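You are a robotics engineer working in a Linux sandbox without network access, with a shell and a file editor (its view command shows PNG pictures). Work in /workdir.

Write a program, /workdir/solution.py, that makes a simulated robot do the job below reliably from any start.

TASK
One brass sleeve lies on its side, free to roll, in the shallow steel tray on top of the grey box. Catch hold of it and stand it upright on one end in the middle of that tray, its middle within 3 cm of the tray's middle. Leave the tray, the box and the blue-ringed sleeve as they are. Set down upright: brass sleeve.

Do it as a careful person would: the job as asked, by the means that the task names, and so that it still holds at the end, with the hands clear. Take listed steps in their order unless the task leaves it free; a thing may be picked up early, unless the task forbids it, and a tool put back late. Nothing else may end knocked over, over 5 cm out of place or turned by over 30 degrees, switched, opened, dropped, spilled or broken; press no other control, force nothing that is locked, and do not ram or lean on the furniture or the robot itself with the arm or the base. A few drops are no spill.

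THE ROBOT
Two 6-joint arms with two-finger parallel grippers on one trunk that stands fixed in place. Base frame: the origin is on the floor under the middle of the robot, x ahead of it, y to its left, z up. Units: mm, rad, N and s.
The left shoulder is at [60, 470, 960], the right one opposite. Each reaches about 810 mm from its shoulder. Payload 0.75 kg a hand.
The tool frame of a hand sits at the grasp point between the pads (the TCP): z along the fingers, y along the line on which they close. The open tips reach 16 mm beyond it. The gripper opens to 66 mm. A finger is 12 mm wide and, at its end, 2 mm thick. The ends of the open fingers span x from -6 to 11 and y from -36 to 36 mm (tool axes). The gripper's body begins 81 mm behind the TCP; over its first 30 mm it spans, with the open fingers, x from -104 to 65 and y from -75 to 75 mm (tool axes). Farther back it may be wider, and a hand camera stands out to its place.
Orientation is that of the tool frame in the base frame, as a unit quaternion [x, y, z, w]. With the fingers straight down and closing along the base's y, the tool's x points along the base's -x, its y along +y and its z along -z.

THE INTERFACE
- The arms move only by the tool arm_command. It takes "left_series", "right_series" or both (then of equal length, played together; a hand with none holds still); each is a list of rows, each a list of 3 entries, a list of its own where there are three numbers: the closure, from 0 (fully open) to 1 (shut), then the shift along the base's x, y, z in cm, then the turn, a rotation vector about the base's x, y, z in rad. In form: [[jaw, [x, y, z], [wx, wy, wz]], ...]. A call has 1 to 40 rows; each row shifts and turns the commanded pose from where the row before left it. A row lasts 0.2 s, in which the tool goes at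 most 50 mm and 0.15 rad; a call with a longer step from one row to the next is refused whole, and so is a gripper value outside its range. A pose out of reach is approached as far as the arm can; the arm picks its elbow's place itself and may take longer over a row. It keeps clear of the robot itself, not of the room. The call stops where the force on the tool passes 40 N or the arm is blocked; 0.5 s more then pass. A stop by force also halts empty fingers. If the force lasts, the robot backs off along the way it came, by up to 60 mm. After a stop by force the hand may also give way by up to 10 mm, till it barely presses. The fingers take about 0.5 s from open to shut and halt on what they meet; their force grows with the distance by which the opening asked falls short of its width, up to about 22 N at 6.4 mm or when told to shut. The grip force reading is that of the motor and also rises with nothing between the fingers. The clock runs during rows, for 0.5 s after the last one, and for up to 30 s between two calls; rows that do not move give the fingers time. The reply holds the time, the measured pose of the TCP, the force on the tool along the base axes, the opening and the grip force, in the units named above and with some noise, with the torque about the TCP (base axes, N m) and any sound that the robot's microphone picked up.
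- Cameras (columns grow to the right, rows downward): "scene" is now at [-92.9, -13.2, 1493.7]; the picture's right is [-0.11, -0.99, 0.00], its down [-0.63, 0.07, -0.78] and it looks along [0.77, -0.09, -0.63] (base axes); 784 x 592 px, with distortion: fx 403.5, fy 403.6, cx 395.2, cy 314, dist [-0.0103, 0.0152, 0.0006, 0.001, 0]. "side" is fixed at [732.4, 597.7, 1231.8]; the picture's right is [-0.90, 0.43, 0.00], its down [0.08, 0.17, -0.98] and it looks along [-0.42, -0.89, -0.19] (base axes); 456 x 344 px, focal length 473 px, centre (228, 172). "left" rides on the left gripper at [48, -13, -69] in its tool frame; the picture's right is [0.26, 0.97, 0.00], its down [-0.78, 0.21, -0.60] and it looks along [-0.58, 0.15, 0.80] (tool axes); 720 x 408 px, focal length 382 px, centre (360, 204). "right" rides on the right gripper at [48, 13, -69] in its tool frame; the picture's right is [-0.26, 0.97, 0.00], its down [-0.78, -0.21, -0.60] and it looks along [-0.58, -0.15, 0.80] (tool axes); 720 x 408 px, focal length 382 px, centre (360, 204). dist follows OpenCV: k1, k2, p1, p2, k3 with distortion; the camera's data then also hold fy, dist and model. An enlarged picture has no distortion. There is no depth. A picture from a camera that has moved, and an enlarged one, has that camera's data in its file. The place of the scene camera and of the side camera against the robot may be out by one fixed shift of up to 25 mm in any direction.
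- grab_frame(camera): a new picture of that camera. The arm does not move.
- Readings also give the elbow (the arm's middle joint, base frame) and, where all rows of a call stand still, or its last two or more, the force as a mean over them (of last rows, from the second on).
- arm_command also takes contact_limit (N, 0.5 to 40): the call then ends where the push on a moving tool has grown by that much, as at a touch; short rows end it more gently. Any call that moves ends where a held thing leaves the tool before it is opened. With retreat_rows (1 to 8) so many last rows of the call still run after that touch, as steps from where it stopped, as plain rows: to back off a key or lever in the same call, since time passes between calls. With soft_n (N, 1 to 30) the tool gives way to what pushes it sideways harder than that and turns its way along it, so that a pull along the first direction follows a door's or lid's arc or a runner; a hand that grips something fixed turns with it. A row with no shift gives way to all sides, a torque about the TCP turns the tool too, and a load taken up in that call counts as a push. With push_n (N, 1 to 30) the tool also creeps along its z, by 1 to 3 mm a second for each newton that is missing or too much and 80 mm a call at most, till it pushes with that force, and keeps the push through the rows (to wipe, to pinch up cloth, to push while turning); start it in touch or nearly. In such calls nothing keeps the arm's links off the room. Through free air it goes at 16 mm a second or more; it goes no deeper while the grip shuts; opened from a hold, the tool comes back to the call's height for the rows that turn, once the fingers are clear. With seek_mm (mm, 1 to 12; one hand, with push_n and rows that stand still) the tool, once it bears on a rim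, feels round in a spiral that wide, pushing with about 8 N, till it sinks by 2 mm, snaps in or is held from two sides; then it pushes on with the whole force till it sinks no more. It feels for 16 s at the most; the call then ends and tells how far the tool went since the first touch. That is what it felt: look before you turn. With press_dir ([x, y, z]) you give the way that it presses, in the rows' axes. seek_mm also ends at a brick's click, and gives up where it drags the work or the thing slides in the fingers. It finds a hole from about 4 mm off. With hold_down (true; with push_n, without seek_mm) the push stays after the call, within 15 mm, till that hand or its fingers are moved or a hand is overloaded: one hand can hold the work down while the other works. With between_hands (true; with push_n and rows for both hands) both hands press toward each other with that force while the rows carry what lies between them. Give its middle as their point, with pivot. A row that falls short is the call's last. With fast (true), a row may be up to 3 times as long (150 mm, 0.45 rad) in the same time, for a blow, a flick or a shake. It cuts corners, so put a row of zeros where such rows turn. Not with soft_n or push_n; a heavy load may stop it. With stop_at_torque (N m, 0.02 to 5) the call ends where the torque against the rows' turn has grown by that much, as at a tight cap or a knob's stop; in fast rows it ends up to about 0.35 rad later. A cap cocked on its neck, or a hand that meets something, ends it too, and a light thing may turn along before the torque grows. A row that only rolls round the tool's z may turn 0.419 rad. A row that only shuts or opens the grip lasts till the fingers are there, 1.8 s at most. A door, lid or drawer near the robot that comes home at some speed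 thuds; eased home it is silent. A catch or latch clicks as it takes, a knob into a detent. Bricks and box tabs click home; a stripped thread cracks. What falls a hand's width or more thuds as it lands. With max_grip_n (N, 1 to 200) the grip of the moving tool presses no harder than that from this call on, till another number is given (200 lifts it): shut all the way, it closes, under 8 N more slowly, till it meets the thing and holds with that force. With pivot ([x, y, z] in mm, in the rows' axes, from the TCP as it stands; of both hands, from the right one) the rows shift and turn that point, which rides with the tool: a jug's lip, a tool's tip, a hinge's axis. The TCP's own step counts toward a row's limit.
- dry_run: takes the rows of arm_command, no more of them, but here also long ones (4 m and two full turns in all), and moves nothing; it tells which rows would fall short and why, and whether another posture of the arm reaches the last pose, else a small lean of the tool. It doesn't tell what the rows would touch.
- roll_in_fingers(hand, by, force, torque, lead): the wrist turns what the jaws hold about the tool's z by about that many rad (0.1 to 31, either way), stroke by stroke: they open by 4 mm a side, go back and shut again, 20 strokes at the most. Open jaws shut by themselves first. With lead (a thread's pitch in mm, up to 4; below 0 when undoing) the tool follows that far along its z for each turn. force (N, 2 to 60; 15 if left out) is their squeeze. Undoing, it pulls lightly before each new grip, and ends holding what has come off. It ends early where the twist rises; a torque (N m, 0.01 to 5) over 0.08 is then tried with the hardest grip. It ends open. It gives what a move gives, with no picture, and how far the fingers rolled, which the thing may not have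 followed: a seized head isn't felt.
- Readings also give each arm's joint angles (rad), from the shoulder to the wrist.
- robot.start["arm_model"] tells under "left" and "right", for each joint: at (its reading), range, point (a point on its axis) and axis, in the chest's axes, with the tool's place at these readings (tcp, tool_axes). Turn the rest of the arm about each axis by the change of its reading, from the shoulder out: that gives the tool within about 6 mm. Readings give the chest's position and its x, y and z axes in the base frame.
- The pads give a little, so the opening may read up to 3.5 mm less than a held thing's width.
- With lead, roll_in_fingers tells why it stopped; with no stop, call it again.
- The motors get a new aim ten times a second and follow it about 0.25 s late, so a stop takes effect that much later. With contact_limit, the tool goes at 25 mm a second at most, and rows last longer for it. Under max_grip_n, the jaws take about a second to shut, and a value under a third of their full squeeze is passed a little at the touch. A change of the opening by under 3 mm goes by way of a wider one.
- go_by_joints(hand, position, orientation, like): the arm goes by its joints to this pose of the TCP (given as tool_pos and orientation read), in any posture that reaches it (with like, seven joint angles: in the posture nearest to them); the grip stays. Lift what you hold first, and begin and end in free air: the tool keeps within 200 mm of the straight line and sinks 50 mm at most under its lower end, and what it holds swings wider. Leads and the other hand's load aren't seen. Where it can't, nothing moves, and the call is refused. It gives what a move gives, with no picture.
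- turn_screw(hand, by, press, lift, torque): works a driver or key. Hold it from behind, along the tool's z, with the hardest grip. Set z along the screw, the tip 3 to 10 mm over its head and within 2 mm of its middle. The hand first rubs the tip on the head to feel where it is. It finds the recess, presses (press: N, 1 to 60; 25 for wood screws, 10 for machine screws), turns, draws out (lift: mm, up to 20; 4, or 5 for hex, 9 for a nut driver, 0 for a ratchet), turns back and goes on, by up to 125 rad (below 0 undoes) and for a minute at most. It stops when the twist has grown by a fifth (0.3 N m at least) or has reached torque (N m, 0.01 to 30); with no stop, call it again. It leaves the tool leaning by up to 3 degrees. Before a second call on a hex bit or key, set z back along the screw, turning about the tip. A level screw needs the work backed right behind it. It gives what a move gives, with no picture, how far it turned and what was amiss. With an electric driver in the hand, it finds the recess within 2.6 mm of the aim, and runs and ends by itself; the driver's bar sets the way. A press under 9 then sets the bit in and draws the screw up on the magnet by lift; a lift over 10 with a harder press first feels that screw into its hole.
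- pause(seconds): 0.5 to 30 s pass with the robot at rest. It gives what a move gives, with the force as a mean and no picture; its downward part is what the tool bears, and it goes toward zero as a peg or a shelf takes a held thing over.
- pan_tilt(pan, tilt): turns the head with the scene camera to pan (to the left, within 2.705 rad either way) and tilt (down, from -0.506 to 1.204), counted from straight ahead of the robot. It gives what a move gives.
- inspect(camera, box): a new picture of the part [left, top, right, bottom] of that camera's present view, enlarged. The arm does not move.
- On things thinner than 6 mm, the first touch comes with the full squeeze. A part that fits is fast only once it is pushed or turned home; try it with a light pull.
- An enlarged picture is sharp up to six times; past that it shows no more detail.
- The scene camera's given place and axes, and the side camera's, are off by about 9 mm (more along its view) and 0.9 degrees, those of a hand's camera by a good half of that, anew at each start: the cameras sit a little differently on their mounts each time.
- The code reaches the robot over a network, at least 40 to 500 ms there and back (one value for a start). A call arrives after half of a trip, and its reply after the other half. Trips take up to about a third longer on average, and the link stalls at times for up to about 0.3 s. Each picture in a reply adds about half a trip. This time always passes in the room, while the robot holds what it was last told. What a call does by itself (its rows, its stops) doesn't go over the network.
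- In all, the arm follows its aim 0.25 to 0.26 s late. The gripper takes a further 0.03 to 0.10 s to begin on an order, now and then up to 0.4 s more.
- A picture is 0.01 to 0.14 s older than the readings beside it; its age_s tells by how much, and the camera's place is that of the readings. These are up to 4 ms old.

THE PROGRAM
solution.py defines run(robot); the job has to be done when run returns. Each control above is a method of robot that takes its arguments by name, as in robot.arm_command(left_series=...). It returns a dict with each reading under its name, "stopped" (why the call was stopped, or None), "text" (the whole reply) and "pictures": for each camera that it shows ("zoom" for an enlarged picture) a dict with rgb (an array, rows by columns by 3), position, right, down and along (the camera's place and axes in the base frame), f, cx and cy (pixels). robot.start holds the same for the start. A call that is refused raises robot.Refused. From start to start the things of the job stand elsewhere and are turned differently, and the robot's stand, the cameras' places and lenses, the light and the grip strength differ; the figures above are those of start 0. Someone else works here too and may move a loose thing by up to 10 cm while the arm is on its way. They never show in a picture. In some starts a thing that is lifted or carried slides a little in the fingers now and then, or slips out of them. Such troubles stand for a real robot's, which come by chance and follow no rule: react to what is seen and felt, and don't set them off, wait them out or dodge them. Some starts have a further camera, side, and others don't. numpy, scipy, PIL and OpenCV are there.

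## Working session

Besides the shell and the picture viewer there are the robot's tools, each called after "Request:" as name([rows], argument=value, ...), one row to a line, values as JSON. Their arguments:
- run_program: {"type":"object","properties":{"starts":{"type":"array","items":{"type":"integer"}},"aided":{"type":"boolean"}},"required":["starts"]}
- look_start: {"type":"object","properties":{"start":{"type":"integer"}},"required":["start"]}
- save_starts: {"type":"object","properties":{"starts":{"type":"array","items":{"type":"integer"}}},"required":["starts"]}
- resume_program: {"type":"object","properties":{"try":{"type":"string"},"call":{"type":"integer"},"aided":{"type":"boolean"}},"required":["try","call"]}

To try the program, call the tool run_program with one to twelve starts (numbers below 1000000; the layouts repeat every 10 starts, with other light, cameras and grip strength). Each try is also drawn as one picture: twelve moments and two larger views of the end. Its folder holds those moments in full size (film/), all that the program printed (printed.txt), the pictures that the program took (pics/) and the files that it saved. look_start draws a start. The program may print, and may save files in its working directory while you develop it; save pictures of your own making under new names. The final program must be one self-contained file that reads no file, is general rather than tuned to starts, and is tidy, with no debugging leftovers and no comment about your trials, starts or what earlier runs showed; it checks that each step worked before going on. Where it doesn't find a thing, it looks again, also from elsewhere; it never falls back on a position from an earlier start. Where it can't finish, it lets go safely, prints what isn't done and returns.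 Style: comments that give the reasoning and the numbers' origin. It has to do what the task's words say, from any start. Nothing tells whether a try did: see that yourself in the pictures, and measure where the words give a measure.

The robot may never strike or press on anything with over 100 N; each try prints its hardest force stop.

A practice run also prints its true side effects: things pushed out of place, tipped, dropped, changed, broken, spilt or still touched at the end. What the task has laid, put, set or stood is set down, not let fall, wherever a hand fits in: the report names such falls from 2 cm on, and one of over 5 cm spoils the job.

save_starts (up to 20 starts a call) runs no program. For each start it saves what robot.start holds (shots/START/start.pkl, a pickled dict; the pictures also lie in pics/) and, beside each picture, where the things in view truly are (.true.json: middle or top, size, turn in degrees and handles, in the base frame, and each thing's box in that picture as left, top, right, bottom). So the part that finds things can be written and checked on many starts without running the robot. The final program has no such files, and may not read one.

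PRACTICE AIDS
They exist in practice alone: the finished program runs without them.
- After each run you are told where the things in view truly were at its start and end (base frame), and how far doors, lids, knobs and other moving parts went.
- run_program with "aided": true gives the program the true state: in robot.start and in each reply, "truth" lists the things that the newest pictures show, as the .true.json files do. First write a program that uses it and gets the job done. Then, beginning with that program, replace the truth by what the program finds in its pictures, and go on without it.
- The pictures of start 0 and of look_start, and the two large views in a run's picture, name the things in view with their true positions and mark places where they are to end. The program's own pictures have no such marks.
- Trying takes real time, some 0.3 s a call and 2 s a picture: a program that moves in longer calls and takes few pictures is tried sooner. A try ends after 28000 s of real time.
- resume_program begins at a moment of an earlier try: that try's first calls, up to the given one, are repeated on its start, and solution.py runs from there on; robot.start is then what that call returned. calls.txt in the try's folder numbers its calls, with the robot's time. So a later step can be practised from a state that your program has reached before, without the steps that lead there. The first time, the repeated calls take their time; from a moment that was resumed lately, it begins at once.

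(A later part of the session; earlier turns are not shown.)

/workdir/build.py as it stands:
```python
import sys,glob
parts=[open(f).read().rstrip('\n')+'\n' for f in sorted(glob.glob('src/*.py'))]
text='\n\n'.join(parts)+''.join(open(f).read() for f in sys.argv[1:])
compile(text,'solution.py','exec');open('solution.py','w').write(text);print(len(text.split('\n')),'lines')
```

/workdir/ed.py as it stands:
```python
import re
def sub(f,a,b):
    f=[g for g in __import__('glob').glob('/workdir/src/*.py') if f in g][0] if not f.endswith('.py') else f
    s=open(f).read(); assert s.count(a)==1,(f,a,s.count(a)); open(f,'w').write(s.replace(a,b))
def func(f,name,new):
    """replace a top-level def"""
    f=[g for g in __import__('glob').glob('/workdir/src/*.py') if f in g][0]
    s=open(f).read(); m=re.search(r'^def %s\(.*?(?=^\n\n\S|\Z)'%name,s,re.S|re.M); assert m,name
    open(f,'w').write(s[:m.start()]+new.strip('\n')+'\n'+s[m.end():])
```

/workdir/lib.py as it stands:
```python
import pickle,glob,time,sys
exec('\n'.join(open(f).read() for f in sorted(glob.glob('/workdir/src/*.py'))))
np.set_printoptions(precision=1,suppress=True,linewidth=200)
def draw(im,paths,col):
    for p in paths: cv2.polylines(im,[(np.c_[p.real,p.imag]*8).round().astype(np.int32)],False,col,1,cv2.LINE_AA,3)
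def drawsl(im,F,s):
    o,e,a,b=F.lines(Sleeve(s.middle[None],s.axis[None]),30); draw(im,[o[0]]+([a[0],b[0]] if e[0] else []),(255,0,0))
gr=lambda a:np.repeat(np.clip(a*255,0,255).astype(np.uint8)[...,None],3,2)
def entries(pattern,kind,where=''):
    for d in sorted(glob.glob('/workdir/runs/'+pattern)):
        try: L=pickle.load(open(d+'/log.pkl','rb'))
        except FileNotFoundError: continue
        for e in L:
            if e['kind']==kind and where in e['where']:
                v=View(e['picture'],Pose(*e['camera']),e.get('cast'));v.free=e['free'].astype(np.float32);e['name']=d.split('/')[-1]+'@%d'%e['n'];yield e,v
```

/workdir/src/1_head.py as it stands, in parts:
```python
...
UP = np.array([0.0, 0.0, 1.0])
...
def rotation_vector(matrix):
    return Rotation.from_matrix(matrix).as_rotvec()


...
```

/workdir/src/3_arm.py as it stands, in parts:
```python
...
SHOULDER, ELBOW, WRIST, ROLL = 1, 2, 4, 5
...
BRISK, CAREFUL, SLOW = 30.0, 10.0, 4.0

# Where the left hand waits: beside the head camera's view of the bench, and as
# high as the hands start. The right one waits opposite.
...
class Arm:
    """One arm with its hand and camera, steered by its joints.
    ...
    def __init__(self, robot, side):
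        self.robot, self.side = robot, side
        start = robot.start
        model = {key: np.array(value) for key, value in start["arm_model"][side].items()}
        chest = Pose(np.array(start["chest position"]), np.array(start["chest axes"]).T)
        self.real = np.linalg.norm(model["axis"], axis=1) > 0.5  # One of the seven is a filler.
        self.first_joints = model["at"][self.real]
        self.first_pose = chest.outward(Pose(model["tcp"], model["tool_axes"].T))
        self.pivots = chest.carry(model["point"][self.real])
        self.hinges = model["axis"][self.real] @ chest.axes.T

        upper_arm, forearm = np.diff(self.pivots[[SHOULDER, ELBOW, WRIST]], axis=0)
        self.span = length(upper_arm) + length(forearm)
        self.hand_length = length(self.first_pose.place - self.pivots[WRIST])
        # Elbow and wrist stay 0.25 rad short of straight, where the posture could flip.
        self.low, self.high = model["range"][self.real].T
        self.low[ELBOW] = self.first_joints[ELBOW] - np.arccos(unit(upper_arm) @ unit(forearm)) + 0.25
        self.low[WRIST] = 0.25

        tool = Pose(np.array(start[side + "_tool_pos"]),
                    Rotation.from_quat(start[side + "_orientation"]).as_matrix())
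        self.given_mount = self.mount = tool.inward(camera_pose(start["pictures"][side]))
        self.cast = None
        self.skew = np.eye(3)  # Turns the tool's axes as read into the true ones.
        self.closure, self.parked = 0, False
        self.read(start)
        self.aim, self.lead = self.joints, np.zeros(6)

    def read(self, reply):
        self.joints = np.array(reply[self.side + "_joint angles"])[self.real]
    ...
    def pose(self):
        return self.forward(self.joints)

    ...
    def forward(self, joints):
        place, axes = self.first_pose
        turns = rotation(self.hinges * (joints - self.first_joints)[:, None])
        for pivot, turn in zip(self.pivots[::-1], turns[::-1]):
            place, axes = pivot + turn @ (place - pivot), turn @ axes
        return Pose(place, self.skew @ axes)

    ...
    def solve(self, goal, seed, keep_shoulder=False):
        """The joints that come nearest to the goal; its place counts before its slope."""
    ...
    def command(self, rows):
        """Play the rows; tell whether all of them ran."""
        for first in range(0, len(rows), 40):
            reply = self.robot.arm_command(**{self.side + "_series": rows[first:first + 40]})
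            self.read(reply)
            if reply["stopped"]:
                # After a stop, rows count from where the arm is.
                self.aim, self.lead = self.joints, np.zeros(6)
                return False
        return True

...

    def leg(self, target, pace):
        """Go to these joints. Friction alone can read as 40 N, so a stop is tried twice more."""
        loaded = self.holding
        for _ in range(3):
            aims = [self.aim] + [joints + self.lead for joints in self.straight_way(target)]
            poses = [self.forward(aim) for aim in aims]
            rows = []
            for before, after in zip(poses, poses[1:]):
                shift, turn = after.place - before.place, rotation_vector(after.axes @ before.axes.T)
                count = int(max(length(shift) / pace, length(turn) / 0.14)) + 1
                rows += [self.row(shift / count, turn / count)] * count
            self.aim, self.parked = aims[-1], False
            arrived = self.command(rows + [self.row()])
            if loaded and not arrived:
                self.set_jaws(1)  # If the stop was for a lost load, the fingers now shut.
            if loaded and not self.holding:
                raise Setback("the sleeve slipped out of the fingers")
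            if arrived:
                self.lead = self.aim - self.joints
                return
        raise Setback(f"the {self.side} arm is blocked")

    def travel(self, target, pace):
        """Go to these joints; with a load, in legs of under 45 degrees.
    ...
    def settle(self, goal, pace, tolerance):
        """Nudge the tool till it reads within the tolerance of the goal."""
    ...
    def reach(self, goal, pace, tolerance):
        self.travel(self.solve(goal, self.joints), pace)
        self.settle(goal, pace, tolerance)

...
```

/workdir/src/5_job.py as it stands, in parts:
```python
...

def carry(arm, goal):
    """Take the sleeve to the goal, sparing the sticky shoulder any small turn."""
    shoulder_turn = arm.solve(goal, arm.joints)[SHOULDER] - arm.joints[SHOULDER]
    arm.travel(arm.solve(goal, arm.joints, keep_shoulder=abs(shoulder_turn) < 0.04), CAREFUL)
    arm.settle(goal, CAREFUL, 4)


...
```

```bash
cd /workdir && cat > t_k.py <<'E'
from lib import *
import re
for d in sys.argv[1:]:
    n0=int(d.split('start')[1])
    class R: start=pickle.load(open('shots/%d/start.pkl'%n0,'rb'))
    arms={s[0]:Arm(R,s) for s in('left','right')}
    L=[m for m in (re.match(r' *(\d+) +[\d.]+ ([lr]) (\S+) .* q \[(.*?)\] lead \[(.*?)\] F(\d+) o \S+ (\S*)',l) for l in open('runs/%s/printed.txt'%d)) if m]
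    print(d)
    for i,m in enumerate(L):
        if not(m[3] in('park','look_over') or 'carry' in m[3] or 'lift' in m[3]): continue
        arm=arms[m[2]];q,lead=np.array(m[4].split(),float),np.array(m[5].split(),float)/1000
        P=arm.forward(q);A=arm.forward(q+lead); print(m[1],m[2],m[3][-8:],'roll %.1f'%q[5],(lead*1000).astype(int),(A.place-P.place).round().astype(int),'tool',(1000*rotation_vector(P.axes.T@A.axes)).astype(int),'F',m[6],m[7])
E
python t_k.py 016_start20 016_start24 | sed 's/  */ /g'; grep -n "go_by_joints" *.py src_old/* | head
```

```text
016_start20
1 l park roll 0.7 [ -2 -12 8 -1 -1 -6] [-2 2 1] tool [ 2 -4 3] F 17 
2 r park roll 0.7 [ -1 -13 14 -2 -3 -5] [-2 -3 0] tool [ 0 -2 -3] F 14 
8 l ook_over roll -1.8 [ -5 -7 30 -45 -37 42] [ 2 -1 -1] tool [-18 25 1] F 4 
36 l t/settle roll -2.1 [ -1 -33 35 -24 -62 21] [ 4 -1 15] tool [-41 48 -11] F 37 
37 l t/settle roll -2.1 [ 0 -35 29 -28 -56 20] [ 4 -1 18] tool [-39 53 -11] F 34 
39 l ht/carry roll -1.4 [ 2 -40 37 -36 -50 33] [ 2 1 19] tool [-58 20 -16] F 8 
40 l ht/carry roll -0.7 [ 6 -47 14 -43 -26 35] [ 0 2 31] tool [-67 -22 -19] F 9 
41 l ht/carry roll 0.1 [ 4 -52 -17 -36 -5 33] [ 0 4 45] tool [-36 -73 -30] F 14 
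42 l ht/carry roll 0.4 [ -3 -57 -48 -19 2 180] [ 2 5 60] tool [ 9 -102 -199] F 9 stopped
43 l set_jaws roll 0.4 [ 0 0 -1 0 0 1] [0 0 0] tool [ 0 0 -1] F 7 
44 l ht/carry roll 0.5 [ -7 -5 -3 10 -12 1] [3 1 6] tool [ 10 -13 -14] F 24 
45 l y/settle roll 0.6 [ -9 -3 -1 13 -14 -4] [4 1 4] tool [ 10 -10 -10] F 37 
59 l park roll 0.7 [-18 -30 87 26 -49 -19] [ -5 3 -16] tool [15 22 3] F 17 
016_start24
1 l park roll 0.7 [ 5 -15 18 -4 -6 1] [-3 2 -1] tool [-1 -4 2] F 15 
2 r park roll 0.7 [ 1 -13 12 -4 -1 2] [-2 -3 0] tool [ 1 -4 1] F 16 
7 l ook_over roll -1.7 [ -5 -10 44 -43 -43 45] [ 1 0 -5] tool [-23 20 4] F 5 
27 l t/settle roll -2.1 [ -2 -44 59 -23 -66 34] [ 3 0 12] tool [-36 42 -19] F 33 
28 l t/settle roll -2.1 [ -3 -50 66 -26 -68 34] [ 3 1 14] tool [-35 46 -18] F 33 
30 l ht/carry roll -1.4 [ 3 -55 75 -45 -72 48] [ 2 1 16] tool [-63 23 -18] F 12 
31 l ht/carry roll -0.6 [ 5 -60 32 -50 -33 40] [ 0 4 34] tool [-73 -21 -26] F 11 
32 l ht/carry roll 0.1 [ 5 -65 -1 -37 -15 30] [-1 4 48] tool [-34 -80 -36] F 14 
33 l ht/carry roll 0.4 [ -8 -68 -35 -16 -20 296] [ 4 6 64] tool [ 13 -115 -333] F 3 stopped
34 l set_jaws roll 0.3 [ 0 -2 -1 0 0 2] [0 0 2] tool [ 0 -2 -3] F 3 
35 l ht/carry roll 0.6 [ -8 -12 14 10 -22 6] [3 1 4] tool [ 13 -11 -15] F 38 
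36 l y/settle roll 0.6 [ -9 -13 8 17 -24 0] [3 0 7] tool [ 20 -15 -16] F 30 
49 l park roll 0.7 [-23 -23 73 29 -46 -18] [ -2 3 -15] tool [18 21 2] F 7 
```

```bash
cd /workdir && cp -r src src_16 && python - <<'E'
from ed import *
sub('arm','''        self.aim, self.lead = self.joints, np.zeros(6)

    def read''','''        # The hand starts aimed straight down. Its slight tilt is the sag of shoulder and elbow.
        self.lead = np.zeros(6)
        self.lead[[SHOULDER, ELBOW]] = np.cross(tool.axes[:, 2], -UP) @ self.hinges[ELBOW] / 2
        self.aim = self.joints + self.lead

    def read''')
E
python build.py dev.py; cat > t_k2.py <<'E'
from lib import *
for n in range(0,40,3):
    class R: start=pickle.load(open('shots/%d/start.pkl'%n,'rb'))
    print(n,[((1000*Arm(R,s).lead[1]).round(1),1000*rotation_vector(Arm(R,s).pose.axes@np.diag([-1,1,-1.]))) for s in('left','right')])
E
python t_k2.py
```

```text
1177 lines
0 [(np.float64(-5.8), array([ 8.9,  6.6, -1.8])), (np.float64(-5.3), array([-10.7,   5.5,   3.1]))]
3 [(np.float64(-5.8), array([ 9.1,  4.5, -1.3])), (np.float64(-5.6), array([-7.4,  8.2,  1.6]))]
6 [(np.float64(-5.0), array([7.9, 6.1, 0.7])), (np.float64(-6.2), array([-12.6,   4.2,  -0.4]))]
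9 [(np.float64(-6.7), array([10.8,  5.5, -1.5])), (np.float64(-6.7), array([-11.8,   5.9,   1.1]))]
12 [(np.float64(-5.8), array([10.7,  5.4,  0.8])), (np.float64(-5.3), array([-11.8,   3.7,   0.5]))]
15 [(np.float64(-5.8), array([ 8.8,  4.5, -1.3])), (np.float64(-4.5), array([-10.8,   5.3,  -0.9]))]
18 [(np.float64(-5.0), array([ 6.5,  4.7, -1.2])), (np.float64(-5.3), array([-10.8,   3.1,   2.6]))]
21 [(np.float64(-6.7), array([11.7,  5.9, -1.2])), (np.float64(-5.8), array([-10.8,   5.4,  -0.7]))]
24 [(np.float64(-5.8), array([10.7,  5.3, -3.6])), (np.float64(-5.8), array([-12.5,   6.6,   1.1]))]
27 [(np.float64(-5.0), array([7.9, 6. , 0.7])), (np.float64(-6.7), array([-12.6,   5.9,   3.2]))]
30 [(np.float64(-5.8), array([ 8.8,  6.6, -1.9])), (np.float64(-5.8), array([-10.8,   5.5,   1. ]))]
33 [(np.float64(-4.5), array([ 9.2,  4.4, -1.2])), (np.float64(-5.0), array([-6.4,  5.3, -0.4]))]
36 [(np.float64(-5.0), array([8.6, 6.5, 0.6])), (np.float64(-6.2), array([-11.7,   3.6,  -1.6]))]
39 [(np.float64(-5.0), array([11.1,  8.4, -2.3])), (np.float64(-4.5), array([-10.1,   2.8,  -0.3]))]
```

Request:
run_program(starts=[20,22,24], aided=true)

```text
start 20: the program ran to its end; ended at 97 s after 45 calls; force stops 0; side effects: none; picture: runs/017_start20/film.png
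truly, at the start (base frame, mm): brass sleeve middle [515.0, 19.0, 1010.0], turned -90.0 degrees; blank tray top [570.0, 19.0, 983.0], turned -90.0 degrees; steel tray middle [570.0, 19.0, 990.0], turned -90.0 degrees; box lid middle [570.0, 19.0, 967.0], turned 0.0 degrees; shipping box middle [570.0, 19.0, 911.0], turned 0.0 degrees
truly, at the end (base frame, mm): brass sleeve middle [570.0, 18.0, 1017.0], turned 64.0 degrees; blank tray top [570.0, 19.0, 983.0], turned -90.0 degrees; steel tray middle [570.0, 19.0, 990.0], turned -90.0 degrees; box lid middle [570.0, 19.0, 967.0], turned 0.0 degrees
truly, parts that move: parts scale tare button slides from 0 (shut) to 2 (open) mm: -0 at the start, -0 to -0 on the way, -0 at the end; slide back button slides from 0 (shut) to 4 (open) mm: -0 at the start, -0 to -0 on the way, -0 at the end
 IN_TRAY [570.4   7.7 993.4] tilt 0 yaw -26 rel [ 0.  -0.8 33.5] relerr [ 0.   0.2 -0.5] share 0.70 TRUE [ 0. -1. 34.] tilt 0 err [  0.4 -10.3 -23.6] 0.6s
    @45 TRAY [ 569.8  206.9 1017.8] err [ -0.2 187.9  34.8] turn [ 0.  -0.  -1.4] share 0.30 0.9s
    @45 IN_TRAY [ 621.2  221.8 1044.5] tilt 90 yaw -87 rel [51.1 16.2 26.7] relerr [51.1 17.2 -7.3] share 0.48 TRUE [ 0. -1. 34.] tilt 0 err [ 51.2 203.8  27.5] 0.6s
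The sleeve stands 1 mm from the tray's middle.
Done.
END [ 0. -1. 34.] tilt 0.0

start 22: the program ran to its end; ended at 100 s after 58 calls; force stops 3, the hardest at 40 N; side effects: none; picture: runs/017_start22/film.png
truly, at the start (base frame, mm): brass sleeve middle [465.0, 6.0, 1010.0], turned -90.0 degrees; blank tray top [520.0, 6.0, 983.0], turned -90.0 degrees; steel tray middle [520.0, 6.0, 990.0], turned -90.0 degrees; box lid middle [520.0, 6.0, 967.0], turned 0.0 degrees; shipping box middle [520.0, 6.0, 911.0], turned 0.0 degrees
truly, at the end (base frame, mm): brass sleeve middle [521.0, 6.0, 1017.0], turned 101.0 degrees; blank tray top [520.0, 6.0, 983.0], turned -90.0 degrees; steel tray middle [520.0, 6.0, 990.0], turned -90.0 degrees; box lid middle [520.0, 6.0, 967.0], turned 0.0 degrees; shipping box middle [520.0, 6.0, 911.0], turned 0.0 degrees
truly, parts that move: parts scale tare button slides from 0 (shut) to 2 (open) mm: -0 at the start, -0 to -0 on the way, -0 at the end; slide back button slides from 0 (shut) to 4 (open) mm: -0 at the start, -0 to -0 on the way, -0 at the end
5] err [-62.8 -28.1  61.5] turn [-0.2  0.   0.4] share 0.33 0.9s
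    @55 TRAY [526.1  -9.4 978.8] err [  6.1 -15.4  -4.2] turn [ 0.2 -0.   0.5] share 0.57 1.1s
    @55 TRAY [526.3  -9.4 978.7] err [  6.3 -15.4  -4.3] turn [ 0.2 -0.1  0.5] share 0.57 1.2s
    @55 IN_TRAY [ 526.1  -10.  1012.2] tilt 0 yaw 73 rel [-0.2 -0.5 33.5] relerr [-1.2 -0.5 -0.5] share 0.60 TRUE [ 1.  0. 34.] tilt 0 err [  5.1 -16.   -4.8] 1.3s
The sleeve stands 1 mm from the tray's middle.
Done.
END [ 1.  0. 34.] tilt 0.0

start 24: the program ran to its end; ended at 97 s after 54 calls; force stops 0; side effects: none; picture: runs/017_start24/film.png
truly, at the start (base frame, mm): brass sleeve middle [490.0, 0.0, 1010.0], turned -90.0 degrees; blank tray top [545.0, 0.0, 983.0], turned -90.0 degrees; steel tray middle [545.0, 0.0, 990.0], turned -90.0 degrees; box lid middle [545.0, 0.0, 967.0], turned 0.0 degrees; shipping box middle [545.0, 0.0, 911.0], turned 0.0 degrees
truly, at the end (base frame, mm): brass sleeve middle [551.0, 4.0, 1017.0], turned 70.0 degrees; blank tray top [545.0, 0.0, 983.0], turned -90.0 degrees; steel tray middle [545.0, 0.0, 990.0], turned -90.0 degrees; box lid middle [545.0, 0.0, 967.0], turned 0.0 degrees
truly, parts that move: parts scale tare button slides from 0 (shut) to 2 (open) mm: -0 at the start, -0 to -0 on the way, -0 at the end; slide back button slides from 0 (shut) to 4 (open) mm: -0 at the start, -0 to -0 on the way, -0 at the end; slide out button slides from 0 (shut) to 4 (open) mm: -0 at the start, -0 to -0 on the way, -0 at the end; cycle start button slides from 0 (shut) to 4 (open) mm: -0 at the start, -0 to -0 on the way, -0 at the end; ram back button slides from 0 (shut) to 4 (open) mm: -0 at the start, -0 to -0 on the way, -0 at the end
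81.9] err [-19.7  18.   -1.1] turn [0.7 1.  1.2] share 0.41 1.0s
    @53 TRAY [542.3  21.5 968.2] err [ -2.7  21.5 -14.8] turn [ 0.5 -0.3  1. ] share 0.49 1.1s
    @53 TRAY [542.4  21.5 968.1] err [ -2.6  21.5 -14.9] turn [ 0.5 -0.3  1. ] share 0.49 1.1s
    @53 IN_TRAY [ 548.    25.6 1001.7] tilt 1 yaw 65 rel [ 5.9  4.3 33.5] relerr [-0.1  0.3 -0.5] share 0.60 TRUE [ 6.  4. 34.] tilt 0 err [ -3.   21.6 -15.3] 0.7s
The sleeve stands 7 mm from the tray's middle.
Done.
END [ 6.  4. 34.] tilt 0.0
```

```bash
cd /workdir && python t_k.py 017_start20 017_start24 017_start22| sed 's/  */ /g';  for s in 22; do grep -E "^ *[0-9]+ +[0-9.]+ [lr] " runs/017_start$s/printed.txt | sed 's/  */ /g; s/\[ /[/g; s/ o [0-9.]*//' | cut -c1-170 | grep -v set_down; echo; done
```

```text
017_start20
1 l park roll 0.7 [ -2 -19 0 -1 2 3] [-2 3 5] tool [ 10 -13 -5] F 17 
2 r park roll 0.7 [ -1 -21 6 -2 1 -3] [-3 -4 4] tool [ -7 -11 -1] F 14 
8 l ook_over roll -1.8 [ -5 0 9 -25 -16 16] [3 0 0] tool [-5 15 4] F 7 
23 l t/settle roll -2.1 [ -2 -29 1 -10 -21 5] [ 2 0 21] tool [-31 35 -14] F 36 
24 l t/settle roll -2.1 [ 0 -30 8 -17 -27 11] [ 2 0 20] tool [-30 40 -13] F 35 
26 l ht/carry roll -1.4 [ -1 -32 9 -20 -25 13] [ 2 2 21] tool [-48 14 -13] F 8 
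27 l ht/carry roll -0.7 [ 1 -34 -2 -23 -16 11] [ 1 2 26] tool [-51 -21 -9] F 17 
28 l ht/carry roll -0.0 [ 1 -36 -15 -20 -5 15] [ 0 3 32] tool [-25 -53 -15] F 7 
29 l ht/carry roll 0.5 [ 0 -38 -16 -14 -5 15] [ 0 3 34] tool [ 7 -59 -17] F 14 
41 l park roll 0.7 [ -5 -20 8 -1 -1 -2] [-3 4 3] tool [ 7 -10 -2] F 15 
017_start24
1 l park roll 0.7 [ 3 -16 2 -2 4 -1] [-3 2 4] tool [ 5 -8 3] F 15 
2 r park roll 0.7 [ 1 -15 4 -4 2 2] [-2 -3 3] tool [-2 -9 1] F 15 
8 l ook_over roll -1.7 [ -5 -4 16 -24 -22 17] [2 0 0] tool [-11 15 4] F 7 
23 l t/settle roll -2.1 [ -5 -30 17 -13 -35 7] [ 4 1 16] tool [-27 36 -14] F 31 
24 l t/settle roll -2.1 [ -5 -34 22 -19 -35 11] [ 4 2 18] tool [-23 41 -16] F 36 
26 l ht/carry roll -1.5 [ -2 -35 16 -17 -34 10] [ 3 1 21] tool [-51 14 -15] F 10 
27 l ht/carry roll -0.8 [ 2 -38 1 -26 -21 11] [ 1 2 29] tool [-59 -18 -16] F 16 
28 l ht/carry roll -0.1 [ 1 -41 -21 -19 -7 9] [ 1 2 38] tool [-34 -59 -25] F 22 
29 l ht/carry roll 0.6 [ 2 -44 -37 -13 8 -4] [-1 3 45] tool [ 14 -69 -18] F 34 
30 l y/settle roll 0.6 [ 2 -44 -53 -13 17 -2] [-1 4 51] tool [ 14 -76 -26] F 15 
31 l y/settle roll 0.6 [ 3 -42 -53 -9 16 -6] [-2 3 49] tool [ 18 -73 -23] F 14 
50 l park roll 0.7 [ -3 -18 10 1 -2 -5] [-3 3 2] tool [ 7 -6 2] F 13 
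017_start22
1 l park roll 0.7 [ -1 -20 -6 1 6 -1] [-3 3 7] tool [ 13 -14 0] F 18 
2 r park roll 0.7 [ 8 -24 11 -4 1 5] [-5 -3 3] tool [ -4 -11 -2] F 18 
8 r ook_over roll -1.7 [ -5 1 8 -14 -18 2] [ 2 1 -1] tool [ 8 8 -11] F 8 
24 r t/settle roll -2.0 [ -1 -28 1 -21 -29 9] [ 4 1 21] tool [36 43 18] F 13 stopped
25 r set_jaws roll -2.0 [ 0 -1 -2 0 0 0] [0 0 1] tool [2 1 1] F 11 
26 r t/settle roll -2.0 [ 1 -22 -4 -3 -5 0] [ 0 0 16] tool [22 17 11] F 10 
27 r t/settle roll -2.0 [ 0 -21 6 -5 -5 7] [ 0 -2 11] tool [12 13 13] F 31 
28 r t/settle roll -2.0 [ 0 -21 18 -6 -8 8] [ 0 -2 7] tool [ 6 10 8] F 7 
29 r t/settle roll -2.0 [ -1 -22 4 -6 -2 1] [ 0 -2 13] tool [11 14 9] F 26 
30 r t/settle roll -2.0 [ -1 -21 -12 -2 1 -3] [ 0 -1 17] tool [21 16 14] F 17 
31 r t/settle roll -2.0 [ -2 -21 4 2 -4 -2] [ 0 -2 11] tool [15 8 8] F 23 
33 r ht/carry roll -1.4 [-12 -28 51 2 -55 150] [ 6 -2 2] tool [ 28 -5 147] F 3 stopped
34 r set_jaws roll -1.4 [ 0 -1 -1 0 0 0] [0 0 1] tool [1 0 1] F 5 
35 r ht/carry roll -1.3 [ -5 -8 -15 2 1 -8] [ 3 -1 10] tool [16 -1 8] F 20 
36 r ht/carry roll -0.6 [-10 -28 37 2 -62 29] [6 1 9] tool [ 28 -40 32] F 19 stopped
37 r set_jaws roll -0.6 [ 0 -2 0 -7 0 0] [ 1 -1 2] tool [6 2 0] F 1 
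38 r ht/carry roll -0.6 [ -2 -22 -21 -7 6 -7] [ 2 -2 22] tool [ 28 -17 13] F 21 
39 r ht/carry roll 0.2 [ -7 -44 56 4 -49 6] [ 1 -2 10] tool [ -8 -34 6] F 29 
40 r ht/carry roll 0.9 [-10 -68 107 2 -92 16] [ 0 -3 10] tool [-45 -28 6] F 3 
52 r park roll 0.8 [-17 -36 83 31 -67 -29] [ -4 -1 -14] tool [-37 4 -14] F 16 
 1 2.0 l park [272.8 287.5 1136.1] miss [2.8 -2.5 -3.9] q [0.710 -0.227 1.562 0.000 1.815 0.710] lead [-1 -20 -6 1 6 -1] F18 
 2 4.2 r park [275.1 -287.3 1140.1] miss [5.1 2.6 0.1] q [0.700 -0.225 1.546 0.005 1.820 0.702] lead [8 -24 11 -4 1 5] F18 
 8 24.7 r look_over [410. -70.1 1163.9] miss [-7.3 -3.9 9.3] q [1.141 0.133 1.496 -1.185 0.960 -1.731] lead [-5 1 8 -14 -18 2] F8 
 10 28.1 r take [428.4 -3.8 1051.1] miss [4.6 -1.3 -5.3] q [1.087 0.646 0.778 -0.590 1.393 -1.984] lead [0 -14 15 -3 -21 14] F34 
 12 29.9 r take [434.2 0.3 1037.3] miss [-2.6 -0.6 0.3] q [1.077 0.675 0.768 -0.576 1.374 -1.965] lead [-3 -12 15 -8 -31 18] F24 
 14 32.2 r take [445. 2.1 1026.6] miss [-0.3 1.1 5.9] q [1.061 0.688 0.785 -0.578 1.323 -1.953] lead [-3 -9 29 -11 -36 21] F10 
 15 33.4 r take/settle [446.2 1.1 1014.4] miss [0.9 0.1 -6.3] q [1.058 0.689 0.822 -0.581 1.297 -1.937] lead [-1 -10 11 -12 -19 9] F14 
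 16 34.6 r take/settle [446.3 -0.6 1015. ] miss [1. -1.6 -5.7] q [1.058 0.689 0.820 -0.585 1.306 -1.946] lead [1 -10 -8 -9 -10 5] F28 
 17 35.8 r take/settle [446.8 -0.8 1024.4] miss [1.5 -1.8 3.7] q [1.058 0.689 0.791 -0.585 1.326 -1.957] lead [4 -10 3 -5 -20 13] F22 
 18 36.9 r take/settle [446.1 0.8 1023.3] miss [0.8 -0.2 2.6] q [1.059 0.689 0.794 -0.581 1.319 -1.944] lead [5 -10 11 -6 -24 8] F14 
 20 39.7 r take [455.6 2.7 1004.3] miss [-2.6 2.7 3.6] q [1.045 0.714 0.813 -0.583 1.271 -1.937] lead [-1 -5 12 -6 -21 6] F11 
 21 40.9 r take/settle [457.4 0.2 998.7] miss [-0.7 0.2 -2. ] q [1.040 0.716 0.826 -0.583 1.265 -1.941] lead [-2 -7 10 -7 -22 11] F12 
 23 43.3 r take/set_jaws [458.6 -0.9 998.5] miss [1.1 -1.1 -0.2] q [1.038 0.716 0.827 -0.585 1.265 -1.941] lead [0 -7 9 -5 -22 11] F22 
 24 45.3 r lift/settle [461.7 -1. 1016.8] miss [-1.8 0.1 -18. ] q [1.028 0.737 0.721 -0.552 1.335 -2.011] lead [-1 -28 1 -21 -29 9] F13 stopped in row 5 (right hand): the
 25 46.6 r lift/settle/set_jaws [461.6 -1.2 1015.5] miss [-0.1 -0.2 -1.3] q [1.028 0.738 0.723 -0.552 1.335 -2.011] lead [0 -1 -2 0 0 0] F11 
 26 47.8 r lift/settle [463.5 -1. 1019.2] miss [0. 0.1 -15.6] q [1.028 0.738 0.716 -0.562 1.333 -2.014] lead [1 -22 -4 -3 -5 0] F10 
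 27 49.0 r lift/settle [463.6 0.1 1039. ] miss [0.1 1.2 4.2] q [1.030 0.737 0.658 -0.562 1.363 -2.032] lead [0 -21 6 -5 -5 7] F31 
 28 50.0 r lift/settle [463.5 -0.2 1038.8] miss [-0. 0.9 4. ] q [1.030 0.737 0.658 -0.562 1.365 -2.025] lead [0 -21 18 -6 -8 8] F7 
 29 50.9 r lift/settle [463. -1.2 1029.6] miss [-0.5 -0.1 -5.2] q [1.030 0.738 0.684 -0.564 1.356 -2.018] lead [-1 -22 4 -6 -2 1] F26 
 30 51.9 r lift/settle [463.1 -2.2 1030.2] miss [-0.4 -1.2 -4.6] q [1.030 0.737 0.684 -0.567 1.360 -2.021] lead [-1 -21 -12 -2 1 -3] F17 
 31 52.9 r lift/settle [464.2 -0.7 1040.7] miss [0.7 0.4 5.9] q [1.030 0.737 0.654 -0.567 1.367 -2.025] lead [-2 -21 4 2 -4 -2] F23 
 33 56.4 r turn_upright/carry [473.8 -1.1 1051.4] miss [-5.8 -0.2 9.3] q [1.014 0.744 0.613 -0.560 1.358 -1.449] lead [-12 -28 51 2 -55 150] F3 stopped in row 7 (right ha
 34 57.8 r turn_upright/carry/set_jaws [473.8 -1.1 1050.4] miss [0. 0. -1.] q [1.014 0.745 0.614 -0.560 1.358 -1.449] lead [0 -1 -1 0 0 0] F5 
 35 59.0 r turn_upright/carry [477.2 0.3 1031.8] miss [-2.4 1.2 -10.3] q [1.009 0.745 0.675 -0.562 1.306 -1.288] lead [-5 -8 -15 2 1 -8] F20 
 36 61.3 r turn_upright/carry [491.5 -3.6 1045.6] miss [-3.5 -2.5 2.1] q [0.984 0.757 0.616 -0.553 1.306 -0.604] lead [-10 -28 37 2 -62 29] F19 stopped in row 7 (right ha
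 37 62.7 r turn_upright/carry/set_jaws [490.7 -2.7 1043.6] miss [-0.8 0.9 -1.9] q [0.984 0.759 0.616 -0.546 1.306 -0.604] lead [0 -2 0 -7 0 0] F1 
 38 63.7 r turn_upright/carry [493.1 1.2 1021.4] miss [-1.9 2.3 -22.1] q [0.981 0.759 0.689 -0.546 1.237 -0.560] lead [-2 -22 -21 -7 6 -7] F21 
 39 65.7 r turn_upright/carry [510.6 -1.9 1056.9] miss [0.2 -0.7 11.9] q [0.958 0.759 0.602 -0.557 1.230 0.152] lead [-7 -44 56 4 -49 6] F29 
 40 67.6 r turn_upright/carry [525.7 -1.4 1046.9] miss [-0.1 0. 0.5] q [0.930 0.761 0.641 -0.539 1.143 0.887] lead [-10 -68 107 2 -92 16] F3 
 50 81.7 r withdraw [522.3 -1. 1036.7] miss [-1.9 0.6 -6.6] q [0.935 0.745 0.702 -0.550 1.112 0.892] lead [-3 -52 56 13 -58 3] F8 
 51 84.3 r withdraw [473.8 -6. 1103.3] miss [2.9 4.9 0.1] q [1.005 0.611 0.719 -0.562 1.241 0.890] lead [-3 -79 101 10 -67 12] F35 
 52 88.1 r park [261.8 -296.3 1146.1] miss [-8.2 -6.4 6.1] q [0.654 -0.281 1.580 0.077 1.829 0.754] lead [-17 -36 83 31 -67 -29] F16 
```

```bash
cd /workdir && python - <<'E'
from ed import *
sub('arm','''        # The hand starts aimed straight down. Its slight tilt is the sag of shoulder and elbow.
        self.lead = np.zeros(6)
        self.lead[[SHOULDER, ELBOW]] = np.cross(tool.axes[:, 2], -UP) @ self.hinges[ELBOW] / 2
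        self.aim = self.joints + self.lead

    def read(self, reply):
        self.joints = np.array(reply[self.side + "_joint angles"])[self.real]
        self.opening = reply[self.side + "_opening"]
''','''        self.reset_aim()

    def read(self, reply):
        self.joints = np.array(reply[self.side + "_joint angles"])[self.real]
        self.opening = reply[self.side + "_opening"]

    def reset_aim(self):
        """At the start and after a stop, rows count from where the arm is, but for its sag."""
        heights = [self.forward(self.joints + turn).place[2] for turn in 0.01 * np.eye(6)]
        levers = (np.array(heights) - self.pose.place[2]) / 0.01
        self.lead = (2 if self.holding else 1) * SAG * levers
        self.aim = self.joints + self.lead
''')
sub('arm','''                # After a stop, rows count from where the arm is.
                self.aim, self.lead = self.joints, np.zeros(6)
''','''                self.reset_aim()
''')
sub('arm','''# Where the left hand waits''','''# The angle by which a joint gives way to the hand's weight, for each mm of lever.
# It follows from the tilt of a hand at rest: 0.0115 rad, with levers of 720 mm
# in all. The sleeve's weight doubles it.
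SAG = 1.6e-5

# Where the left hand waits''')
sub('arm','''        for _ in range(3):
            aims = [self.aim]''','''        for _ in range(3):
            if loaded:
                target = self.spare_shoulder(target)
            aims = [self.aim]''')
sub('arm','''    def leg(self''','''    def spare_shoulder(self, target):
        """Leave a turn that is too small to unstick the shoulder to the other joints."""
        if abs(target[SHOULDER] - self.joints[SHOULDER]) > 0.04:
            return target
        seed = target.copy()
        seed[SHOULDER] = self.joints[SHOULDER]
        return self.solve(self.forward(target), seed, keep_shoulder=True)

    def leg(self''')
sub('job','''def carry(arm, goal):
    """Take the sleeve to the goal, sparing the sticky shoulder any small turn."""
    shoulder_turn = arm.solve(goal, arm.joints)[SHOULDER] - arm.joints[SHOULDER]
    arm.travel(arm.solve(goal, arm.joints, keep_shoulder=abs(shoulder_turn) < 0.04), CAREFUL)
    arm.settle(goal, CAREFUL, 4)
''','''def carry(arm, goal):
    arm.reach(goal, CAREFUL, 4)
''')
E
python build.py dev.py
```

```text
1192 lines
```

Request:
run_program(starts=[22,24,25,30,32], aided=true)

```text
start 22: the program ran to its end; ended at 98 s after 64 calls; force stops 5, the hardest at 40 N; side effects: none; picture: runs/018_start22/film.png
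truly, at the start (base frame, mm): brass sleeve middle [465.0, 6.0, 1010.0], turned -90.0 degrees; blank tray top [520.0, 6.0, 983.0], turned -90.0 degrees; steel tray middle [520.0, 6.0, 990.0], turned -90.0 degrees; box lid middle [520.0, 6.0, 967.0], turned 0.0 degrees; shipping box middle [520.0, 6.0, 911.0], turned 0.0 degrees
truly, at the end (base frame, mm): brass sleeve middle [519.0, 5.0, 1017.0], turned 104.0 degrees; blank tray top [520.0, 6.0, 983.0], turned -90.0 degrees; steel tray middle [520.0, 6.0, 990.0], turned -90.0 degrees; box lid middle [520.0, 6.0, 967.0], turned 0.0 degrees; shipping box middle [520.0, 6.0, 911.0], turned 0.0 degrees
truly, parts that move: parts scale tare button slides from 0 (shut) to 2 (open) mm: -0 at the start, -0 to -0 on the way, -0 at the end; slide back button slides from 0 (shut) to 4 (open) mm: -0 at the start, -0 to -0 on the way, -0 at the end
52.4] err [-72.7 -29.7  69.4] turn [0.2 0.8 0.6] share 0.32 0.9s
    @62 TRAY [526.4  -9.4 978.6] err [  6.4 -15.4  -4.4] turn [ 0.1 -0.1  0.5] share 0.55 0.8s
    @62 TRAY [526.5  -9.4 978.5] err [  6.5 -15.4  -4.5] turn [ 0.1 -0.1  0.5] share 0.55 0.8s
    @62 IN_TRAY [ 523.6  -10.7 1012. ] tilt 0 yaw 53 rel [-2.9 -1.2 33.5] relerr [-1.9 -0.2 -0.5] share 0.60 TRUE [-1. -1. 34.] tilt 0 err [  4.6 -15.7  -5. ] 0.9s
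The sleeve stands 3 mm from the tray's middle.
Done.
END [-1. -1. 34.] tilt 0.0

start 24: the program ran to its end; ended at 93 s after 51 calls; force stops 0; side effects: none; picture: runs/018_start24/film.png
truly, at the start (base frame, mm): brass sleeve middle [490.0, 0.0, 1010.0], turned -90.0 degrees; blank tray top [545.0, 0.0, 983.0], turned -90.0 degrees; steel tray middle [545.0, 0.0, 990.0], turned -90.0 degrees; box lid middle [545.0, 0.0, 967.0], turned 0.0 degrees; shipping box middle [545.0, 0.0, 911.0], turned 0.0 degrees
truly, at the end (base frame, mm): brass sleeve middle [551.0, 2.0, 1017.0], turned 70.0 degrees; blank tray top [545.0, 0.0, 983.0], turned -90.0 degrees; steel tray middle [545.0, 0.0, 990.0], turned -90.0 degrees; box lid middle [545.0, 0.0, 967.0], turned 0.0 degrees
truly, parts that move: parts scale tare button slides from 0 (shut) to 2 (open) mm: -0 at the start, -0 to -0 on the way, -0 at the end; slide back button slides from 0 (shut) to 4 (open) mm: -0 at the start, -0 to -0 on the way, -0 at the end; slide out button slides from 0 (shut) to 4 (open) mm: -0 at the start, -0 to -0 on the way, -0 at the end; cycle start button slides from 0 (shut) to 4 (open) mm: -0 at the start, -0 to -0 on the way, -0 at the end; ram back button slides from 0 (shut) to 4 (open) mm: -0 at the start, -0 to -0 on the way, -0 at the end
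41.9] err [-81.7   3.   58.9] turn [0.4 0.3 1.1] share 0.31 1.1s
    @50 TRAY [542.3  21.3 968.4] err [ -2.7  21.3 -14.6] turn [ 0.5 -0.3  1. ] share 0.47 0.9s
    @50 TRAY [542.3  21.3 968.3] err [ -2.7  21.3 -14.7] turn [ 0.5 -0.3  1. ] share 0.47 0.8s
    @50 IN_TRAY [ 548.3   23.5 1001.9] tilt 1 yaw 59 rel [ 6.2  2.4 33.5] relerr [ 0.2  0.4 -0.5] share 0.60 TRUE [ 6.  2. 34.] tilt 0 err [ -2.7  21.5 -15.1] 0.6s
The sleeve stands 7 mm from the tray's middle.
Done.
END [ 6.  2. 34.] tilt 0.0

start 25: the program ran to its end; ended at 165 s after 81 calls; force stops 0; side effects: none; picture: runs/018_start25/film.png
truly, at the start (base frame, mm): brass sleeve middle [515.0, 33.0, 1010.0], turned -90.0 degrees; blank tray top [570.0, 33.0, 983.0], turned -90.0 degrees; steel tray middle [570.0, 33.0, 990.0], turned -90.0 degrees; box lid middle [570.0, 33.0, 967.0], turned 0.0 degrees; shipping box middle [570.0, 33.0, 911.0], turned 0.0 degrees
truly, at the end (base frame, mm): brass sleeve middle [571.0, 34.0, 1017.0], turned 133.0 degrees; blank tray top [570.0, 33.0, 983.0], turned -90.0 degrees; steel tray middle [570.0, 33.0, 990.0], turned -90.0 degrees; box lid middle [570.0, 33.0, 967.0], turned 0.0 degrees
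truly, parts that move: parts scale tare button slides from 0 (shut) to 2 (open) mm: -0 at the start, -0 to -0 on the way, -0 at the end; slide back button slides from 0 (shut) to 4 (open) mm: -0 at the start, -0 to -0 on the way, -0 at the end; slide out button slides from 0 (shut) to 4 (open) mm: -0 at the start, -0 to -0 on the way, -0 at the end
6] err [-67.2 -37.4  54.6] turn [-0.5 -0.  -0.9] share 0.36 1.1s
    @79 TRAY [574.2  10.5 974.1] err [  4.2 -22.5  -8.9] turn [-0.2  0.4 -0.6] share 0.53 0.9s
    @79 TRAY [574.3  10.5 974. ] err [  4.3 -22.5  -9. ] turn [-0.2  0.4 -0.6] share 0.53 0.9s
    @79 IN_TRAY [ 575.6   12.  1007.5] tilt 0 yaw 25 rel [ 1.1  1.4 33.5] relerr [ 0.1  0.4 -0.5] share 0.63 TRUE [ 1.  1. 34.] tilt 0 err [  4.6 -22.   -9.5] 0.6s
The sleeve stands 2 mm from the tray's middle.
Done.
END [ 1.  1. 34.] tilt 0.0

start 30: the program ran to its end; ended at 81 s after 43 calls; force stops 0; side effects: none; picture: runs/018_start30/film.png
truly, at the start (base frame, mm): brass sleeve middle [515.0, 19.0, 1010.0], turned -90.0 degrees; blank tray top [570.0, 19.0, 983.0], turned -90.0 degrees; steel tray middle [570.0, 19.0, 990.0], turned -90.0 degrees; box lid middle [570.0, 19.0, 967.0], turned 0.0 degrees; shipping box middle [570.0, 19.0, 911.0], turned 0.0 degrees
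truly, at the end (base frame, mm): brass sleeve middle [568.0, 18.0, 1017.0], turned 69.0 degrees; blank tray top [570.0, 19.0, 983.0], turned -90.0 degrees; steel tray middle [570.0, 19.0, 990.0], turned -90.0 degrees; box lid middle [570.0, 19.0, 967.0], turned 0.0 degrees
truly, parts that move: parts scale tare button slides from 0 (shut) to 2 (open) mm: -0 at the start, -0 to -0 on the way, -0 at the end; slide back button slides from 0 (shut) to 4 (open) mm: -0 at the start, -0 to -0 on the way, -0 at the end
 1090.8] err [-113.1  -10.4  107.8] turn [ 0.6 -0.2  0.6] share 0.31 1.0s
    @41 TRAY [582.2  39.9 984.8] err [12.2 20.9  1.8] turn [ 0.7 -0.5  0.6] share 0.52 1.1s
    @41 TRAY [582.3  39.9 984.7] err [12.3 20.9  1.7] turn [ 0.7 -0.5  0.6] share 0.52 1.0s
    @41 IN_TRAY [ 579.    38.6 1018.2] tilt 1 yaw 51 rel [-3.  -1.  33.5] relerr [-1.   0.  -0.5] share 0.57 TRUE [-2. -1. 34.] tilt 0 err [11.  20.6  1.2] 0.8s
The sleeve stands 3 mm from the tray's middle.
Done.
END [-2. -1. 34.] tilt 0.0

start 32: the program ran to its end; ended at 102 s after 52 calls; force stops 0; side effects: none; picture: runs/018_start32/film.png
truly, at the start (base frame, mm): brass sleeve middle [465.0, 6.0, 1010.0], turned -90.0 degrees; blank tray top [520.0, 6.0, 983.0], turned -90.0 degrees; steel tray middle [520.0, 6.0, 990.0], turned -90.0 degrees; box lid middle [520.0, 6.0, 967.0], turned 0.0 degrees; shipping box middle [520.0, 6.0, 911.0], turned 0.0 degrees
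truly, at the end (base frame, mm): brass sleeve middle [521.0, 4.0, 1017.0], turned 107.0 degrees; blank tray top [520.0, 6.0, 983.0], turned -90.0 degrees; steel tray middle [520.0, 6.0, 990.0], turned -90.0 degrees; box lid middle [520.0, 6.0, 967.0], turned 0.0 degrees; shipping box middle [520.0, 6.0, 911.0], turned 0.0 degrees
truly, parts that move: parts scale tare button slides from 0 (shut) to 2 (open) mm: -0 at the start, -0 to -0 on the way, -0 at the end; slide back button slides from 0 (shut) to 4 (open) mm: -0 at the start, -0 to -0 on the way, -0 at the end
.8] err [ 10.5 -18.7   2.8] turn [ 0.1  0.2 -0.2] share 0.47 1.1s
    @50 TRAY [548.2 -10.  971.7] err [ 28.2 -16.  -11.3] turn [ 0.  -1.  -0.4] share 0.54 0.8s
    @50 TRAY [548.  -10.  971.9] err [ 28.  -16.  -11.1] turn [ 0.  -1.  -0.4] share 0.54 0.9s
    @50 IN_TRAY [ 547.4  -12.1 1005.2] tilt 1 yaw 1 rel [-0.2 -2.1 33.5] relerr [-1.2 -0.1 -0.5] share 0.61 TRUE [ 1. -2. 34.] tilt 0 err [ 26.4 -16.1 -11.8] 1.0s
The sleeve stands 2 mm from the tray's middle.
Done.
END [ 1. -2. 34.] tilt 0.0
```

```bash
cd /workdir && for s in 22; do grep -E "^ *[0-9]+ +[0-9.]+ [lr] " runs/018_start$s/printed.txt | sed 's/  */ /g; s/\[ /[/g; s/ o [0-9.]*//; s/turn_upright.//' | cut -c1-150 | grep -v "set_down\|take/settle\|y/set_jaws"; echo; done; python t_k.py 018_start24 018_start32 | sed 's/  */ /g'
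```

```text
 1 2.1 l park [273. 287.7 1136.1] miss [3. -2.3 -3.9] q [0.709 -0.227 1.562 0.000 1.815 0.710] lead [0 -21 -5 1 6 -1] F18 
 2 4.3 r park [275.4 -287.1 1140.2] miss [5.4 2.8 0.2] q [0.700 -0.220 1.541 0.005 1.826 0.702] lead [8 -29 18 -4 -5 5] F18 
 7 20.3 r look_over [409.3 -70.8 1164.7] miss [-7.9 -4.7 10.3] q [1.141 0.129 1.497 -1.180 0.960 -1.740] lead [-5 -1 14 -19 -24 12] F7 
 9 23.5 r take [429. -4.7 1051.9] miss [5.4 -1.8 -4.8] q [1.086 0.642 0.784 -0.593 1.389 -1.974] lead [1 -16 21 -7 -26 20] F34 
 11 25.1 r take [434.5 0.5 1041.9] miss [-1.6 0.2 4.5] q [1.079 0.663 0.780 -0.586 1.360 -1.950] lead [-3 -10 24 -2 -31 16] F5 
 14 28.4 r take [445.4 0.3 1020.3] miss [-0.7 0.1 -1.4] q [1.058 0.681 0.817 -0.578 1.304 -1.944] lead [-1 -14 24 -8 -28 10] F11 
 23 37.7 r take [454.7 0.7 1006.8] miss [0.2 0.9 6. ] q [1.042 0.689 0.850 -0.578 1.246 -1.932] lead [1 -2 6 -15 -19 10] F6 
 27 41.9 r take/set_jaws [456. -1.1 999.8] miss [-0.2 -0.6 -2.1] q [1.042 0.695 0.864 -0.592 1.241 -1.925] lead [3 -8 13 -11 -26 14] F16 
 28 43.9 r lift/settle [456.6 1.1 1017.9] miss [-4.4 2.4 -18.2] q [1.038 0.717 0.757 -0.559 1.314 -1.995] lead [-3 -28 6 -23 -31 10] F13 stopped in ro
 29 45.3 r lift/settle/set_jaws [456.2 1.1 1015.7] miss [-0.3 0.1 -2.1] q [1.038 0.719 0.759 -0.557 1.314 -1.995] lead [0 -21 -14 -5 -2 0] F16 
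 30 46.7 r lift/settle [456.5 0.7 1032.2] miss [-4.4 2. -3.9] q [1.037 0.723 0.698 -0.550 1.356 -2.016] lead [-4 -23 -9 -21 -11 4] F12 stopped in row 
 31 48.1 r lift/settle/set_jaws [456.4 0.5 1031.4] miss [-0.1 -0.2 -0.7] q [1.037 0.723 0.700 -0.550 1.356 -2.016] lead [0 -19 -14 -3 -2 0] F10 
 32 49.0 r lift/settle [458.6 -0.9 1029.5] miss [-2.4 0.3 -6.5] q [1.035 0.724 0.707 -0.559 1.351 -2.012] lead [-1 -20 -26 -11 0 -2] F25 
 33 50.0 r lift/settle [460.7 -2.5 1034.3] miss [-0.2 -1.3 -1.8] q [1.033 0.724 0.695 -0.567 1.358 -2.012] lead [-1 -20 -30 -12 -4 -4] F33 
 35 54.3 r carry [474.8 -0. 1042. ] miss [-1.7 2.5 4.1] q [1.011 0.731 0.668 -0.557 1.314 -1.295] lead [-6 -27 -5 -12 -18 3] F4 stopped in row 7 (righ
 37 56.6 r carry [474.2 -0.9 1036.9] miss [-2.3 1.6 -1. ] q [1.011 0.731 0.682 -0.557 1.312 -1.286] lead [-5 -20 -15 -3 -3 -6] F12 
 38 58.6 r carry [492.6 -5.6 1037.6] miss [0.3 -3.1 -4. ] q [0.976 0.733 0.684 -0.543 1.260 -0.579] lead [-1 -22 -18 -7 -14 6] F38 
 39 59.4 r carry [493.3 -3.8 1038.1] miss [-14.9 -1.4 -7.1] q [0.974 0.740 0.668 -0.532 1.262 -0.572] lead [-21 -29 -6 -14 -90 738] F7 stopped in row 
 41 62.8 r carry [505.8 -3.4 1040.3] miss [-2.3 -1.1 -4.9] q [0.955 0.747 0.660 -0.529 1.218 0.140] lead [-1 -27 -7 -11 -23 15] F33 
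 42 63.7 r carry [505.5 -2.5 1040.1] miss [-18.4 -0.2 -8.7] q [0.955 0.749 0.656 -0.524 1.218 0.182] lead [-28 -29 -5 -16 -105 714] F9 stopped in row 
 44 67.0 r carry [521.4 -3.2 1044.9] miss [-2.6 -0.9 -4. ] q [0.930 0.757 0.642 -0.518 1.166 0.859] lead [-1 -27 -3 -13 -27 20] F37 
 45 68.0 r carry/settle [523.6 -1.5 1046.5] miss [-0.3 0.8 -2.2] q [0.929 0.759 0.639 -0.522 1.152 0.874] lead [-2 -29 -5 -15 -25 20] F38 
 57 84.4 r withdraw [524.2 -7.2 1028.9] miss [0.2 -4.2 -14.3] q [0.923 0.756 0.691 -0.525 1.141 0.871] lead [-1 -27 -31 1 2 5] F18 
 58 86.9 r withdraw [478.7 -13.7 1087.6] miss [4.4 1.7 -9.7] q [0.986 0.634 0.707 -0.534 1.279 0.866] lead [4 -56 -7 -2 -6 11] F10 
 59 90.2 r park [265.8 -290.1 1150.2] miss [-4.2 -0.1 10.2] q [0.651 -0.272 1.559 0.094 1.815 0.719] lead [-10 -24 -2 5 4 6] F17 

018_start24
1 l park roll 0.7 [ 1 -19 3 -2 2 -2] [-3 3 4] tool [ 7 -11 2] F 15 
2 r park roll 0.7 [ -1 -16 5 -2 2 -3] [-3 -3 3] tool [-4 -8 -1] F 15 
8 l ook_over roll -1.7 [ -3 -4 11 -22 -17 9] [1 0 1] tool [-9 15 8] F 6 
25 l t/settle roll -2.1 [ -3 -38 11 -15 -30 8] [ 3 2 23] tool [-32 43 -21] F 30 
27 l ht/carry roll -1.5 [ 0 -39 16 -17 -34 15] [ 2 1 23] tool [-55 13 -21] F 13 
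28 l ht/carry roll -0.8 [ 3 -39 10 -26 -24 18] [ 1 1 26] tool [-55 -17 -19] F 17 
29 l ht/carry roll -0.1 [ 2 -39 -5 -25 -15 13] [ 1 2 32] tool [-34 -52 -18] F 14 
30 l ht/carry roll 0.6 [ 0 -39 -28 -14 -1 3] [ 0 3 39] tool [ 13 -65 -21] F 9 
31 l y/settle roll 0.6 [ 0 -41 -35 -11 5 -2] [ 0 4 43] tool [ 15 -67 -20] F 20 
46 l park roll 0.7 [ 4 -17 2 -4 3 0] [-3 2 4] tool [ 4 -11 2] F 14 
018_start32
1 l park roll 0.7 [-11 -24 9 1 -5 -11] [-2 5 4] tool [ 13 -14 0] F 18 
2 r park roll 0.7 [ 1 -24 7 -4 1 -6] [-4 -4 5] tool [ -7 -14 -6] F 18 
7 r ook_over roll -1.8 [ -4 -7 21 -23 -24 17] [ 1 0 -1] tool [12 13 -5] F 7 
25 r t/settle roll -2.0 [ -2 -28 1 -18 -26 9] [ 4 0 20] tool [35 38 18] F 37 
26 r t/settle roll -2.0 [ -1 -28 -14 -22 -19 4] [ 4 0 26] tool [39 46 19] F 33 
27 r t/settle roll -2.0 [ 1 -28 -5 -24 -26 6] [ 4 1 23] tool [39 46 15] F 29 
29 r ht/carry roll -1.3 [ 0 -29 5 -22 -26 12] [ 3 -1 20] tool [51 10 16] F 17 
30 r ht/carry roll -0.6 [ 1 -31 -3 -28 -16 17] [ 3 -2 25] tool [ 51 -21 20] F 20 
31 r ht/carry roll 0.1 [ 4 -31 -34 -24 11 5] [ 1 -2 35] tool [ 27 -51 20] F 28 
32 r ht/carry roll 0.8 [ -1 -31 -42 -13 7 4] [ 2 -2 38] tool [-21 -59 29] F 13 
47 r park roll 0.7 [ 2 -18 5 -3 3 -4] [-4 -3 3] tool [-3 -9 -6] F 16 
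```

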